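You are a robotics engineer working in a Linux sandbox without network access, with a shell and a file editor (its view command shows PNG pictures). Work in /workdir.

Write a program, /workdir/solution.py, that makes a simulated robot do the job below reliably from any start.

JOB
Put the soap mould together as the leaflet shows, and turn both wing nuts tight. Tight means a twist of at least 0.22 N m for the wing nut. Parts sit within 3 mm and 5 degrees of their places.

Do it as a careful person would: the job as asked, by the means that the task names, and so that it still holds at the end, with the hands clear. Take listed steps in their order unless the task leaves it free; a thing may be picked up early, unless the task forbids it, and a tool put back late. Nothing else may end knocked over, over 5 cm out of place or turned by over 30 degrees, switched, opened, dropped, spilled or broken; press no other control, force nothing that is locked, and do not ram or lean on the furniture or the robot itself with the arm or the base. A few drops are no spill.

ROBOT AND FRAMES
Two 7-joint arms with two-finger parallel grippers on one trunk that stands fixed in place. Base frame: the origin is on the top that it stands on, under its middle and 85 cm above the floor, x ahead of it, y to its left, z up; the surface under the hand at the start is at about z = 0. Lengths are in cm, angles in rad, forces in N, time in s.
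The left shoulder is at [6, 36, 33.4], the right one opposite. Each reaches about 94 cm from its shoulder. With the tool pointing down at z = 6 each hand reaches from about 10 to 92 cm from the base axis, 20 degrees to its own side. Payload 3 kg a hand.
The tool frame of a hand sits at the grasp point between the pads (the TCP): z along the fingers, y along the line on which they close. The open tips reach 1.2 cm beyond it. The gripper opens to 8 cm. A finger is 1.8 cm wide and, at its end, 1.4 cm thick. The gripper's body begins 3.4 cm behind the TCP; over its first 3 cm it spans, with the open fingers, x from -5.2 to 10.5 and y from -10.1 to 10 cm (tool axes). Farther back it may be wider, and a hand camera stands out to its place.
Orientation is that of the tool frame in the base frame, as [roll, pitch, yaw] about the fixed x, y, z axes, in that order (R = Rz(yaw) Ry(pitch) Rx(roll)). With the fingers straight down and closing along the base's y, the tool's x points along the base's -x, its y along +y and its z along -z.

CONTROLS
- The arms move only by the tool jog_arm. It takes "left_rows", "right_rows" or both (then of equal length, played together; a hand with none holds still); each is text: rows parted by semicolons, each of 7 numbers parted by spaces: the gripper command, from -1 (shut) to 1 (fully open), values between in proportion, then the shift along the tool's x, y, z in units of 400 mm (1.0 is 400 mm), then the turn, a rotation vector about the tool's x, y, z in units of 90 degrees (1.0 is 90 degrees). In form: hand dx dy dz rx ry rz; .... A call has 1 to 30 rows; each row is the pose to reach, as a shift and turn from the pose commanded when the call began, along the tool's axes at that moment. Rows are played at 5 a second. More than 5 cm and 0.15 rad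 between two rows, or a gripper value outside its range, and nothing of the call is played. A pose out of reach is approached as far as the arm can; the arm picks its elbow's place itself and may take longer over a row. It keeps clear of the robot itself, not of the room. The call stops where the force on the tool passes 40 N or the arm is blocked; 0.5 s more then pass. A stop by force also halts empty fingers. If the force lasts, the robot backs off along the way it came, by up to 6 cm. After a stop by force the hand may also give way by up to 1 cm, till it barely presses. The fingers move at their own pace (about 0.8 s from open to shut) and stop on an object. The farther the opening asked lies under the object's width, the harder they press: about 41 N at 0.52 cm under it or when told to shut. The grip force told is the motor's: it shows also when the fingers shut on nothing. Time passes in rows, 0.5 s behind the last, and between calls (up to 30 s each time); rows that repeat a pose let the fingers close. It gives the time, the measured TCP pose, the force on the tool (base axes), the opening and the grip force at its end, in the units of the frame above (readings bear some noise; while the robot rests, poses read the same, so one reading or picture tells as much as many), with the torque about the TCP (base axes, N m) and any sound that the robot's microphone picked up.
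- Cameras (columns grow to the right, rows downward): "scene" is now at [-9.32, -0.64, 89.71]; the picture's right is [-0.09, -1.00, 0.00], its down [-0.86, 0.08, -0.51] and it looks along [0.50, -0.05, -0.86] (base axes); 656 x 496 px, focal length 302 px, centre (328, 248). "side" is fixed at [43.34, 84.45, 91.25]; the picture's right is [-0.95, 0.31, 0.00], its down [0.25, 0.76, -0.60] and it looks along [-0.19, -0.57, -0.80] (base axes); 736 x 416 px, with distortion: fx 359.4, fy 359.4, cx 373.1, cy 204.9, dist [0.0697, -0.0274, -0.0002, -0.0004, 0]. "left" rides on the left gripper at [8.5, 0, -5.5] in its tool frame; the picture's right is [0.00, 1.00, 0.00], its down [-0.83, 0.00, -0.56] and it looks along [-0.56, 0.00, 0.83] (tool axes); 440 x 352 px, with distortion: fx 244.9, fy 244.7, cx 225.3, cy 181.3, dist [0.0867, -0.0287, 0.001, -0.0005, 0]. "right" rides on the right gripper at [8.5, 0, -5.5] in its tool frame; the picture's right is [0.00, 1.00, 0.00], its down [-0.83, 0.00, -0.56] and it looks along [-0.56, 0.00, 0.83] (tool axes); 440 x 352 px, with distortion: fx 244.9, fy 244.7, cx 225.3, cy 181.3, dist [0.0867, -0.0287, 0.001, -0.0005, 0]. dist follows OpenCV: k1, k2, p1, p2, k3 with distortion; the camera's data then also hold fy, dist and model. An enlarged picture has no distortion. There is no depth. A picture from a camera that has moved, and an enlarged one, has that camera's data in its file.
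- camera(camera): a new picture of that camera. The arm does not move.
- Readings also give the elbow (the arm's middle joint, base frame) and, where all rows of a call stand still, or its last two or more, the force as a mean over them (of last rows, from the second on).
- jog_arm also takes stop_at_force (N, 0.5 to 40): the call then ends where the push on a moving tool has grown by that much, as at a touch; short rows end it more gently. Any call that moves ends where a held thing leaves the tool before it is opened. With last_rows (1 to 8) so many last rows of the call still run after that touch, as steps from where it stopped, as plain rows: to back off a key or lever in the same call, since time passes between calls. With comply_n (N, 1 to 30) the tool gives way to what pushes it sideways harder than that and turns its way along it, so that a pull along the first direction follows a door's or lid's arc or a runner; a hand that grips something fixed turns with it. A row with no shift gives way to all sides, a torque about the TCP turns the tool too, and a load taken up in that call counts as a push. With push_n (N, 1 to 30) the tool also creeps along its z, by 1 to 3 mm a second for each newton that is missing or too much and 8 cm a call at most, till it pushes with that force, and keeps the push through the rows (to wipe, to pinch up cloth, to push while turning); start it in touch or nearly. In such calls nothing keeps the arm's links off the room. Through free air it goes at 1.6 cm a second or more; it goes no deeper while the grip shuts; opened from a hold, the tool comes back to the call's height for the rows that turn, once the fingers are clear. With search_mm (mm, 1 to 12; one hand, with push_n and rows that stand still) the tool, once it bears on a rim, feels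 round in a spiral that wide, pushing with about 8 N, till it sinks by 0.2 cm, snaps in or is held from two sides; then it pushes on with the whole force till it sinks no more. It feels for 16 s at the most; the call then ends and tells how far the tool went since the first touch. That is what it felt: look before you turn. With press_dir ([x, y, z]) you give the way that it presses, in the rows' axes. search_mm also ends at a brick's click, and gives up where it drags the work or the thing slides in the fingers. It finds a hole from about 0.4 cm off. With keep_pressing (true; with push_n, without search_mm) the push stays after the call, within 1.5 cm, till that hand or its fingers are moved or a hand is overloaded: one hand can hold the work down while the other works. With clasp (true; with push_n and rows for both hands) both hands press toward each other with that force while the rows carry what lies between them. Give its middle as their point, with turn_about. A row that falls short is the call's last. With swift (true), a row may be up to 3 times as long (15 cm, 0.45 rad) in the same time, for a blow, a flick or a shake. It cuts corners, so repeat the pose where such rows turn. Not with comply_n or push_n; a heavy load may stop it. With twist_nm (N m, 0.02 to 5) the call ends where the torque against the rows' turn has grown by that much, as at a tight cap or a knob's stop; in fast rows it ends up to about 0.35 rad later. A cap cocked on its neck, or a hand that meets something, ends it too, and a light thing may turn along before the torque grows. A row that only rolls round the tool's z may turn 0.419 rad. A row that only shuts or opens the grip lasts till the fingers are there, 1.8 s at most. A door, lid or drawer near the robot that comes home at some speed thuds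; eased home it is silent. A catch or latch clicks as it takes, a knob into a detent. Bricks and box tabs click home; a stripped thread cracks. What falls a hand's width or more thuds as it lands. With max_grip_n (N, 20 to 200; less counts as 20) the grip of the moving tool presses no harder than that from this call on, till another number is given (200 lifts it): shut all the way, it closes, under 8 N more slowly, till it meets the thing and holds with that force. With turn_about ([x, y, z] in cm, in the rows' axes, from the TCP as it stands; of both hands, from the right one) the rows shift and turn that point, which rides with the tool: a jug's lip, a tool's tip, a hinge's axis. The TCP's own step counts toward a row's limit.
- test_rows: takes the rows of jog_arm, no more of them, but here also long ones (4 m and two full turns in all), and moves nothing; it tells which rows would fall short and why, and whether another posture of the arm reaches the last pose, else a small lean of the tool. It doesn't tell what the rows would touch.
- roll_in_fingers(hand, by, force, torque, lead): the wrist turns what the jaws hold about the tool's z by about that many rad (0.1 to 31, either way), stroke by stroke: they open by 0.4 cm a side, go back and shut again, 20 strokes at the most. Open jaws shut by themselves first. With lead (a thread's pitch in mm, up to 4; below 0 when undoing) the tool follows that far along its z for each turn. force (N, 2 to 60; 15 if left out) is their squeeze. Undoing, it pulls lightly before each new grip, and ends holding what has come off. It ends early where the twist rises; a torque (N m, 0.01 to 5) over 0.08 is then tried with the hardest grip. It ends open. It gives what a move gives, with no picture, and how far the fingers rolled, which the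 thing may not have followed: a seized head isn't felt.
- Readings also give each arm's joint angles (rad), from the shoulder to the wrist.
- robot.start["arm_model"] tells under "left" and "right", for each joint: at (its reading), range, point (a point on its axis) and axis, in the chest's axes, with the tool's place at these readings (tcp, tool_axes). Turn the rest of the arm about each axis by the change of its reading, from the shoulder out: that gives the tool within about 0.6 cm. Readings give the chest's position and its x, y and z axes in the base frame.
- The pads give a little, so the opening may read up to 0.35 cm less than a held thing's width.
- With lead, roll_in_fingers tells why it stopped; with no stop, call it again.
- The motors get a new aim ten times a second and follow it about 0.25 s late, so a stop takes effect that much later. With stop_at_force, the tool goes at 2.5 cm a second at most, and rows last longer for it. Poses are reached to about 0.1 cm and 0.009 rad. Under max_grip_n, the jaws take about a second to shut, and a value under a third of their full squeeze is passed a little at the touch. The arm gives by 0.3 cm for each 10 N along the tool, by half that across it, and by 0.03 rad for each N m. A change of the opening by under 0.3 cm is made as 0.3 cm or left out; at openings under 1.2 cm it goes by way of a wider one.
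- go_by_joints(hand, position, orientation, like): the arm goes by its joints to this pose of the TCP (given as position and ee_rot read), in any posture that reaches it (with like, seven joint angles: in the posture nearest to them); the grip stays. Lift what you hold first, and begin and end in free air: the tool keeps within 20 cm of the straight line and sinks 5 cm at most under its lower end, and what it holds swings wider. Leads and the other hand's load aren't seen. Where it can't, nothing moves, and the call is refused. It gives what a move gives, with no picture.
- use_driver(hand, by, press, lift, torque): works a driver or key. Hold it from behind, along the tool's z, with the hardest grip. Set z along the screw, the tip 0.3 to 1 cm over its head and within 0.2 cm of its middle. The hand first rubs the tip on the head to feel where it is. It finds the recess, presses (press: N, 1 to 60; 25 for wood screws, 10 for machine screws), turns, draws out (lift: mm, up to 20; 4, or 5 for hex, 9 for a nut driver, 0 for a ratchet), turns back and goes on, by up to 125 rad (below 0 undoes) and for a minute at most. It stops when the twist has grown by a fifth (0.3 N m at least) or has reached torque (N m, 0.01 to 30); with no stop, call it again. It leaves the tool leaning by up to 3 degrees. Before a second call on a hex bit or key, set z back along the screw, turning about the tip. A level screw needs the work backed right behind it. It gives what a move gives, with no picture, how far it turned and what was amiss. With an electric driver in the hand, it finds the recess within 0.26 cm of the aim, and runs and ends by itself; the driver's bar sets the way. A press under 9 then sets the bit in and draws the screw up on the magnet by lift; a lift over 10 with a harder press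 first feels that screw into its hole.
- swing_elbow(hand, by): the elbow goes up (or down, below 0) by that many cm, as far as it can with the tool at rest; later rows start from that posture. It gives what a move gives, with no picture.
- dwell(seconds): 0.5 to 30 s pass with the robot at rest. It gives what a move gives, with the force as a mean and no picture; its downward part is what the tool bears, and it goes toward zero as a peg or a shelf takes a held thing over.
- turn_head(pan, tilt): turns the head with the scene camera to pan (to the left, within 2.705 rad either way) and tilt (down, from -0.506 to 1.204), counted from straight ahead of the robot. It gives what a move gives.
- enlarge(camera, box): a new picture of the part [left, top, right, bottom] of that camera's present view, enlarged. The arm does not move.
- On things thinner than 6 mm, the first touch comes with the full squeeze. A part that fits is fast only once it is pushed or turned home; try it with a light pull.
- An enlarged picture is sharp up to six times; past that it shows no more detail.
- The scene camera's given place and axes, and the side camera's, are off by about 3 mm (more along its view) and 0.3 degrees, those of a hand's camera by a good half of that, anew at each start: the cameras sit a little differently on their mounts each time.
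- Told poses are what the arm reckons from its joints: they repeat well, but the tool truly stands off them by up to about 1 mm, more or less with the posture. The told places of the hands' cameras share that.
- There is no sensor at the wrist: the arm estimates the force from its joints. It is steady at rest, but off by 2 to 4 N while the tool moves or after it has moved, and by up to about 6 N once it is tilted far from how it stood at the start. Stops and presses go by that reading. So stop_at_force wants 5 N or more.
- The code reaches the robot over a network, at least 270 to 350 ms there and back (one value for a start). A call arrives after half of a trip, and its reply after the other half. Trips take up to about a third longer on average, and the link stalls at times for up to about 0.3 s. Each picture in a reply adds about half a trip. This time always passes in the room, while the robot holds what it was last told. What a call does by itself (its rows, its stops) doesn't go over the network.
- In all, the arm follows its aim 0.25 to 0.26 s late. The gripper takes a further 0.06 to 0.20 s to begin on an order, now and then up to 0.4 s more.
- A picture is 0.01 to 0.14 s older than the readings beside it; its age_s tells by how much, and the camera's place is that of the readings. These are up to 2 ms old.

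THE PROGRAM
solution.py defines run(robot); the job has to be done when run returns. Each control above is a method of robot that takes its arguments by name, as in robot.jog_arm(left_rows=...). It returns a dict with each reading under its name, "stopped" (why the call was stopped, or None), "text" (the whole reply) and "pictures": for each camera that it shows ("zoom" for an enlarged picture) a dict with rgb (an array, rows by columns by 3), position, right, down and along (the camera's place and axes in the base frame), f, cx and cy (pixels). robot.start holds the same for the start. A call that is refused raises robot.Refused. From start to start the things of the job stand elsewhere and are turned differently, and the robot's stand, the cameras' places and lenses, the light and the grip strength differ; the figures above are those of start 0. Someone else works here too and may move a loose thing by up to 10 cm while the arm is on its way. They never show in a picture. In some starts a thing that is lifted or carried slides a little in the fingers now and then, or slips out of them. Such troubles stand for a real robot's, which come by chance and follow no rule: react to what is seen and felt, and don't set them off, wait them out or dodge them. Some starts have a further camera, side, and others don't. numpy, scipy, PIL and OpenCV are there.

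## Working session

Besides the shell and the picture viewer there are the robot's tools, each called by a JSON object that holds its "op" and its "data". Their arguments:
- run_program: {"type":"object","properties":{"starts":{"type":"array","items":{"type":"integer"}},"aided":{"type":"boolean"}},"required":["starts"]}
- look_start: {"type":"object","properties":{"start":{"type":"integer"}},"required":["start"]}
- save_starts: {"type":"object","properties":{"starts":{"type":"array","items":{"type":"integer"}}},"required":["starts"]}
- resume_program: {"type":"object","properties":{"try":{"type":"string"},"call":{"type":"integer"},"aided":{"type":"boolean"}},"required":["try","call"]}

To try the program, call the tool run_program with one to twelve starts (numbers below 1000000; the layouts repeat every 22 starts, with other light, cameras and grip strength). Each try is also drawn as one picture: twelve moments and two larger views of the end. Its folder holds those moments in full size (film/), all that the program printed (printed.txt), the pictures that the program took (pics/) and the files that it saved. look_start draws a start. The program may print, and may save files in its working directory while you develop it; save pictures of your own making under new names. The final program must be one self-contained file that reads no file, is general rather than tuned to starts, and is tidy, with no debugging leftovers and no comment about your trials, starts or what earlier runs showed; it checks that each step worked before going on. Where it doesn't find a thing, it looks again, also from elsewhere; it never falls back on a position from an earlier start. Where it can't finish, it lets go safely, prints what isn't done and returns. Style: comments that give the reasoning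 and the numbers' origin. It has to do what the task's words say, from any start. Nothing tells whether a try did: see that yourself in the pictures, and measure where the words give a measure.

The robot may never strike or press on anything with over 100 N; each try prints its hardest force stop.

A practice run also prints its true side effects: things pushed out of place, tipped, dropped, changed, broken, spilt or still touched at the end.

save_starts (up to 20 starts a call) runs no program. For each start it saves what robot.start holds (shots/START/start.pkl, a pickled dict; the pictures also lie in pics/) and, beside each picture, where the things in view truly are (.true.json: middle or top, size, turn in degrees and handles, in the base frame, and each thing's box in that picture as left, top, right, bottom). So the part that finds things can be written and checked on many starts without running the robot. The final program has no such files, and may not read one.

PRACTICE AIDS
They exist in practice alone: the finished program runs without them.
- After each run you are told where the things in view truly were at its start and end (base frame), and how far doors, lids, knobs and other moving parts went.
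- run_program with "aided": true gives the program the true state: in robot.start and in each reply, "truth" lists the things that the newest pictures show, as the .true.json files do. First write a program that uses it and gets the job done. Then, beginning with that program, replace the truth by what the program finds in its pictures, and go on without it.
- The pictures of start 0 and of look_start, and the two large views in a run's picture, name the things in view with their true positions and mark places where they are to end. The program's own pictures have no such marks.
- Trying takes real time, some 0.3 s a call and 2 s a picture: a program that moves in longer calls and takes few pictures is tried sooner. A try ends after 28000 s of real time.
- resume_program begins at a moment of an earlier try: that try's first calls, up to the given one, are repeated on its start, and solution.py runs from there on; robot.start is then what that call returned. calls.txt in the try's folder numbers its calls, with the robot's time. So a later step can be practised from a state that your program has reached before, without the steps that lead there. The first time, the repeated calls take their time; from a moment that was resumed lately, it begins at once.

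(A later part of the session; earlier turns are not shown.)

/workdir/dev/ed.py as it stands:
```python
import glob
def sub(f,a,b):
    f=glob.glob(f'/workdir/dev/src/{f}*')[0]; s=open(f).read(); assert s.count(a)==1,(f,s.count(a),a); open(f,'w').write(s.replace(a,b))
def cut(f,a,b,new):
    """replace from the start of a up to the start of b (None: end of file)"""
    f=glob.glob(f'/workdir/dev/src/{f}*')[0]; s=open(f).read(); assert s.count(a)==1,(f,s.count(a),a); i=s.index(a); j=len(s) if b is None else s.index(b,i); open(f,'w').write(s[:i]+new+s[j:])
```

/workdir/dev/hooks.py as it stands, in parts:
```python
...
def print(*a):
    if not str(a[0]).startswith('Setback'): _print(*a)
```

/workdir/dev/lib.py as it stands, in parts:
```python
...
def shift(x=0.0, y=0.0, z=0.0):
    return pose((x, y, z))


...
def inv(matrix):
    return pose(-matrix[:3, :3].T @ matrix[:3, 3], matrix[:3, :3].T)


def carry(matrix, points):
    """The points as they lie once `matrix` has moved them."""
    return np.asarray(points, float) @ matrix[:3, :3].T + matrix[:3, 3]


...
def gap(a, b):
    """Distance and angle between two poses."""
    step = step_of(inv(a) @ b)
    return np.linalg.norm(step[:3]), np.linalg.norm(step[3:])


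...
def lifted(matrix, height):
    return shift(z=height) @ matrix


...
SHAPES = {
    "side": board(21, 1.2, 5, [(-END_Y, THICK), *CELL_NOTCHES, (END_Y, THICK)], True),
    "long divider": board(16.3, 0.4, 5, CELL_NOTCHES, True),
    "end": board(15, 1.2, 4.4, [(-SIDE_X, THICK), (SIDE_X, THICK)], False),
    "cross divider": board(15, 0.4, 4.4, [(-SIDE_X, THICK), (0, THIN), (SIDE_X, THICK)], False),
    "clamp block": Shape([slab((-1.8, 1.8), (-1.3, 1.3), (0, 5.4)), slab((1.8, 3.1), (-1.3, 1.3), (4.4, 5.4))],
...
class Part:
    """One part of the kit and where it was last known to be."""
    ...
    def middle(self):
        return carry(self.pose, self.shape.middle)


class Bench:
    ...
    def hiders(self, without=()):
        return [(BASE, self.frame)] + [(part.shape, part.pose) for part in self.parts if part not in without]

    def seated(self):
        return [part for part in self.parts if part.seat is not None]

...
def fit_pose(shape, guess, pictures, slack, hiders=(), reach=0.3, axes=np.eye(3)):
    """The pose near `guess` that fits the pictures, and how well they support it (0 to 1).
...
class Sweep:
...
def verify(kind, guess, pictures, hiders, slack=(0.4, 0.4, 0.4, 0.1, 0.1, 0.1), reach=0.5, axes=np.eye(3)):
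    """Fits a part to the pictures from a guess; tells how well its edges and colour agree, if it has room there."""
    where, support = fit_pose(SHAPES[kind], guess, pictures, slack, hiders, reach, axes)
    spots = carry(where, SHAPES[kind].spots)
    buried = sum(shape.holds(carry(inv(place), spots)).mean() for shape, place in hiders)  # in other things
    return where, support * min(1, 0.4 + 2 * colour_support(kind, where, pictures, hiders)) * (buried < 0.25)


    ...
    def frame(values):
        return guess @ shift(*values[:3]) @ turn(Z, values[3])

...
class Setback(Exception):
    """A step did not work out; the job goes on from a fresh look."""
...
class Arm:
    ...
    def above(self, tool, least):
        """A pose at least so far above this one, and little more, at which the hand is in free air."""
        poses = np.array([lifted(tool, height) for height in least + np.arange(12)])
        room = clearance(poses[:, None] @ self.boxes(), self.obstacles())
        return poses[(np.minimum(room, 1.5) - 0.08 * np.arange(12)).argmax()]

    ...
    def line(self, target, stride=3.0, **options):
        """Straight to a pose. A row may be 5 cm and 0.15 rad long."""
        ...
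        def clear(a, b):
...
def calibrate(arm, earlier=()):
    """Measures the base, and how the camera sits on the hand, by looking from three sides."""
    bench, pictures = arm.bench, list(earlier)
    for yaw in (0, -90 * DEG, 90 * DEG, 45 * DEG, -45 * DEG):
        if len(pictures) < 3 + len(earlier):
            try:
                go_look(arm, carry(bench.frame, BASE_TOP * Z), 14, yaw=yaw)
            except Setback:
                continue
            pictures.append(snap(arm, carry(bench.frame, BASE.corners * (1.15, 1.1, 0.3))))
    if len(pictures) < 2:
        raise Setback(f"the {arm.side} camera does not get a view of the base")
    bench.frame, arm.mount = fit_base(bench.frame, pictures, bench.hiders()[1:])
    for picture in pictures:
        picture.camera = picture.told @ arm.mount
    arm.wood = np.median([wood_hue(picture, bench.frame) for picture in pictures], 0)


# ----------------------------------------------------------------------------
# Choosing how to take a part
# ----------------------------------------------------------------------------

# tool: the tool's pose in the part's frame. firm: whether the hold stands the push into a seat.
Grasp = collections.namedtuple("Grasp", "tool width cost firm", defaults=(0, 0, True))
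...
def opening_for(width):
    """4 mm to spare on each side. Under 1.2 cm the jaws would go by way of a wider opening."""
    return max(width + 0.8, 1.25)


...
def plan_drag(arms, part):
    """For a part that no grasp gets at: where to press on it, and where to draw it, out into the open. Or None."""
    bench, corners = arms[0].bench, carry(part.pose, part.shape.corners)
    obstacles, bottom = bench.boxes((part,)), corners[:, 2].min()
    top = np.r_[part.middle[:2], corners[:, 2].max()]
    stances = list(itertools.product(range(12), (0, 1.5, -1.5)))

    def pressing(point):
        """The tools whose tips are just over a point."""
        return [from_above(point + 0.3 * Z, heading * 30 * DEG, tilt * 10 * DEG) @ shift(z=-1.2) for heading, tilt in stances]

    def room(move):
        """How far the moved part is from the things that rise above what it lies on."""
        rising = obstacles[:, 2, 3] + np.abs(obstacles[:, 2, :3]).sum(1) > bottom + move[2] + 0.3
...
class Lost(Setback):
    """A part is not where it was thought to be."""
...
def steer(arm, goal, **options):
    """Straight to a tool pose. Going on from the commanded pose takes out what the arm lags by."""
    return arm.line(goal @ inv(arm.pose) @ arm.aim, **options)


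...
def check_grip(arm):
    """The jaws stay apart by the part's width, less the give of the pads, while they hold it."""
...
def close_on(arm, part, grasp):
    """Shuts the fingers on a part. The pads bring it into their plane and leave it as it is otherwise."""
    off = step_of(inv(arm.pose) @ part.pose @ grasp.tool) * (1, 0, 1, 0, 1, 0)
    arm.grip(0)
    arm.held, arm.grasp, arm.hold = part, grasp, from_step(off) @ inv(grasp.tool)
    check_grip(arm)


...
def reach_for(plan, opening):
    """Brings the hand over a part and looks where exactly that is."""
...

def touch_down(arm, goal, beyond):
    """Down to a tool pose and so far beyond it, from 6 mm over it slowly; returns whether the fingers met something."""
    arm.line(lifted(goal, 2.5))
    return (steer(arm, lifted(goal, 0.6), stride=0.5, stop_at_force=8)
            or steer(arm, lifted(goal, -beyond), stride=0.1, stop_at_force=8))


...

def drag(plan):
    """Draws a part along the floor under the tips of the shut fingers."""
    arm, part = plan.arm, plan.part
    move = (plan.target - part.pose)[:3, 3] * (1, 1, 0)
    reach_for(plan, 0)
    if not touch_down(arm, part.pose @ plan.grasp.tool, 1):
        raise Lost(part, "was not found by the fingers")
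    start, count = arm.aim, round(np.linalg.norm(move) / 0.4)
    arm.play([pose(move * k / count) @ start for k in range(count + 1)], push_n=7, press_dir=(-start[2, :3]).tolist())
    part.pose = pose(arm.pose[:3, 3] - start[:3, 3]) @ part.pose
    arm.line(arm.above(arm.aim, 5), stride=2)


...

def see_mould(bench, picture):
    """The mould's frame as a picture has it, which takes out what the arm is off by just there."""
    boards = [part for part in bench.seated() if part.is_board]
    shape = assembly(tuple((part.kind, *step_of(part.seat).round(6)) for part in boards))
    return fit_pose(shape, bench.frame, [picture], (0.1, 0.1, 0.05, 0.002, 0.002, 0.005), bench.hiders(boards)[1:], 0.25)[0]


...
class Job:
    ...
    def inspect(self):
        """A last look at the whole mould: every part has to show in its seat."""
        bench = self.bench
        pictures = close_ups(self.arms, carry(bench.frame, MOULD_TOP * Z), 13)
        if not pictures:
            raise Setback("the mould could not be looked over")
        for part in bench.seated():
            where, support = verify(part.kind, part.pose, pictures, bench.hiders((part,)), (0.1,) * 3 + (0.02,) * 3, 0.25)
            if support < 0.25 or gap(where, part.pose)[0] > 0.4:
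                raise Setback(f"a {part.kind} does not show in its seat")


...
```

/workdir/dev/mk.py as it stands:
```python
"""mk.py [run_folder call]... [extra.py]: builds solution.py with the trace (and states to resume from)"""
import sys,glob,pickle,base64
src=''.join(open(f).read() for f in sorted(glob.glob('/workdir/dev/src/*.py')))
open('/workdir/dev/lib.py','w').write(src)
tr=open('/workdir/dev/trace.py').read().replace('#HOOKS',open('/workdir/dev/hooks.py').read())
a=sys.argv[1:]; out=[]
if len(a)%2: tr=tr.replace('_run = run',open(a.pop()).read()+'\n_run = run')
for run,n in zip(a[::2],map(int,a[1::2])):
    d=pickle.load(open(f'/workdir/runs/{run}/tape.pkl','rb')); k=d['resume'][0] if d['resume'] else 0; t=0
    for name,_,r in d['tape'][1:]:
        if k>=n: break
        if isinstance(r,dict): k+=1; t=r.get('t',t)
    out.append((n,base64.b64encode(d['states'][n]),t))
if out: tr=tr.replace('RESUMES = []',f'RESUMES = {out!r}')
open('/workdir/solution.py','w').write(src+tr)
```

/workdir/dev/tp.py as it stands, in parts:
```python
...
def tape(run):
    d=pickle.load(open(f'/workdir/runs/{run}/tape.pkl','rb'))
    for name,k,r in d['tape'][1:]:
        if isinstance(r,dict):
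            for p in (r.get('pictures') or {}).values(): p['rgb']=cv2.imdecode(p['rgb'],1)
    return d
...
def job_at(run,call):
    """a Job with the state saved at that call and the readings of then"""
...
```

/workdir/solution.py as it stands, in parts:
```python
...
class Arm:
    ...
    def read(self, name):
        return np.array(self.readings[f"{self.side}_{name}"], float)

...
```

View /tmp/a.png

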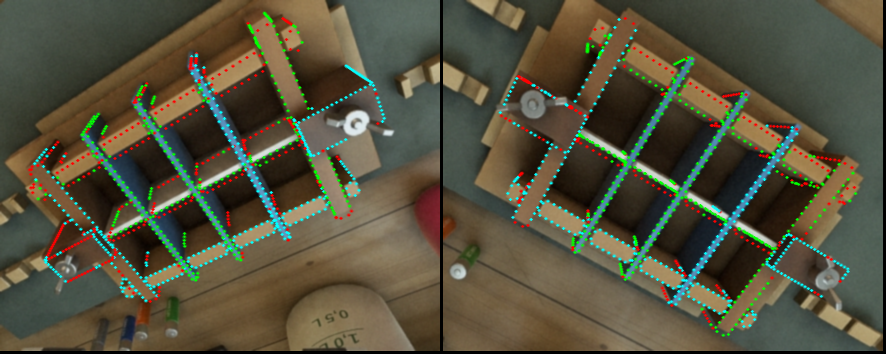

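```bash
cd /workdir
cat > /tmp/edit.py <<'E'
from ed import *
cut('70','def touch_down','def drag','''def touch_down(arm, goal, beyond, force):
    """Down to a tool pose and so far beyond it, from 6 mm over it slowly; returns whether the fingers met something."""
    arm.line(lifted(goal, 2.5))
    return (steer(arm, lifted(goal, 0.6), stride=0.5, stop_at_force=8)
            or steer(arm, lifted(goal, -beyond), stride=0.1, stop_at_force=force))


def take(plan):
    """Takes the part and lifts it clear."""
    arm, part, grasp = plan.arm, plan.part, plan.grasp
    reach_for(plan, opening_for(grasp.width))
    # A lying nut gets away from fingers that are even 1 mm off the floor, so there they bear on it with some 6 N.
    goal, (beyond, force) = part.pose @ grasp.tool, (0, 8) if grasp.firm else (0.25, 14)
    if touch_down(arm, goal, beyond, force) and gap(goal, arm.pose)[0] > 0.3:
        raise Lost(part, "was not found by the fingers")
    close_on(arm, part, grasp)
    arm.line(arm.above(arm.aim, 2), stride=1.5)
    check_grip(arm)


''')
sub('70','touch_down(arm, part.pose @ plan.grasp.tool, 1)','touch_down(arm, part.pose @ plan.grasp.tool, 1, 8)')
sub('60','''    top = np.r_[part.middle[:2], corners[:, 2].max()]
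''','''    spots = carry(part.pose, part.shape.spots)
    top = np.r_[part.middle[:2], spots[np.linalg.norm((spots - part.middle)[:, :2], axis=1) < 1.2, 2].max()]
''')
sub('70','''def see_mould(bench, picture):''','''def see_mould(bench, picture, reach=0.25):''')
sub('70','''    return fit_pose(shape, bench.frame, [picture], (0.1, 0.1, 0.05, 0.002, 0.002, 0.005), bench.hiders(boards)[1:], 0.25)[0]''',
'''    return fit_pose(shape, bench.frame, [picture], reach * np.array([0.4, 0.4, 0.2, 0.008, 0.008, 0.02]),
                    bench.hiders(boards)[1:], reach)[0]''')
cut('80','''        for part in bench.seated():
            where, support = verify''','''def run''','''        for picture in pictures:
            picture.camera = bench.frame @ inv(see_mould(bench, picture, 0.6)) @ picture.camera
        for part in bench.seated():
            fits = [verify(part.kind, part.pose, [picture], bench.hiders((part,)), (0.1,) * 3 + (0.02,) * 3, 0.25)
                    for picture in pictures]
            if not any(support > 0.3 and gap(where, part.pose)[0] < 0.3 for where, support in fits):
                raise Setback(f"a {part.kind} does not show in its seat")


''')
E
PYTHONPATH=dev python /tmp/edit.py
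cat > dev/q4.py <<'E'
from tp import *
for run in sys.argv[1:]:
    F=fits(run); n=max(f.n for f in F); fs=[f for f in F if f.n==n and f.name=='verify']
    pics=fs[0].a[2]; d=tape(run); call=max(d['states']); job=job_at(run,call); b=job.bench
    # poses as at the end
    hid=fs[0].a[3]; kinds={id(s):k for k,s in SHAPES.items()}
    b.parts=[Part(fs[0].a[0],fs[0].a[1])]+[Part(kinds[id(s)],w) for s,w in hid[1:]]
    for p in b.parts: p.seat=inv(b.frame)@p.pose
    out=[]
    for p in pics:
        fr=see_mould(b,p,.6); out.append((fr-b.frame)[:3,3].round(2).tolist()); p.camera=b.frame@inv(fr)@p.camera
    r=[[(s,gap(w,q.pose)[0]) for w,s in [verify(q.kind,q.pose,[p],b.hiders((q,)),(.1,)*3+(.02,)*3,.25) for p in pics]] for q in b.parts]
    print(run,out,' '.join(f"{q.kind[:2]}{max(x)[0]:.2f}/{max(x)[1]:.2f}" for q,x in zip(b.parts,r)))
    # the same with a part taken away cannot be tested; test a part claimed 0.6 cm higher / aside
    r=[max((s for w,s in [verify(q.kind,shift(.5,.5,0)@q.pose,[p],b.hiders((q,)),(.1,)*3+(.02,)*3,.25) for p in pics] if gap(w,shift(.5,.5,0)@q.pose)[0]<.3),default=0) for q in b.parts]
    print('     wrong',np.round(r,2))
E
dev/py dev/q4.py 032_start7 032_start6 032_start8 032_start9
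```

```text
032_start7 [[-0.3, -0.16, -0.04], [-0.28, -0.18, -0.01]] lo0.82/0.16 si0.72/0.08 cr0.80/0.06 cr0.80/0.06 cr0.83/0.07 cl0.69/0.04 si0.74/0.09 en0.83/0.07 en0.60/0.07 cl0.63/0.08 wi0.62/0.09 wi0.77/0.25
     wrong [0.44 0.3  0.33 0.47 0.5  0.14 0.33 0.17 0.2  0.1  0.27 0.28]
032_start6 [[0.19, -0.09, -0.0], [0.2, -0.08, -0.01]] si0.70/0.06 lo0.83/0.05 en0.73/0.15 en0.67/0.07 cr0.81/0.03 cr0.89/0.26 cr0.84/0.07 cl0.68/0.08 si0.79/0.06 cl0.62/0.04 wi0.74/0.21 wi0.58/0.19
     wrong [0.33 0.43 0.   0.18 0.26 0.17 0.41 0.19 0.11 0.   0.3  0.24]
032_start8 [[-0.08, -0.21, -0.04], [-0.07, -0.19, 0.03]] si0.75/0.11 lo0.84/0.07 si0.73/0.08 en0.76/0.14 en0.70/0.06 cr0.86/0.04 cr0.85/0.08 cr0.84/0.06 cl0.66/0.02 cl0.69/0.06 wi0.77/0.23 wi0.70/0.20
     wrong [0.25 0.39 0.22 0.   0.32 0.33 0.22 0.45 0.2  0.16 0.45 0.36]
032_start9 [[-0.02, -0.17, 0.01], [-0.04, -0.24, -0.04]] si0.76/0.02 lo0.80/0.03 si0.69/0.11 en0.61/0.05 cr0.87/0.02 cr0.77/0.07 cr0.80/0.06 en0.71/0.04 cl0.62/0.13 cl0.55/0.03 wi0.71/0.25 wi0.71/0.18
     wrong [0.25 0.4  0.25 0.23 0.32 0.47 0.35 0.   0.2  0.09 0.27 0.32]
```

```bash
cd /workdir && sed -i 's/support > 0.3 and gap(where, part.pose)\[0\] < 0.3/support > 0.45 and gap(where, part.pose)[0] < 0.4/' dev/src/80_job.py && python dev/mk.py && python -c "import ast;ast.parse(open('solution.py').read())"
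```

```text
(no output)
```

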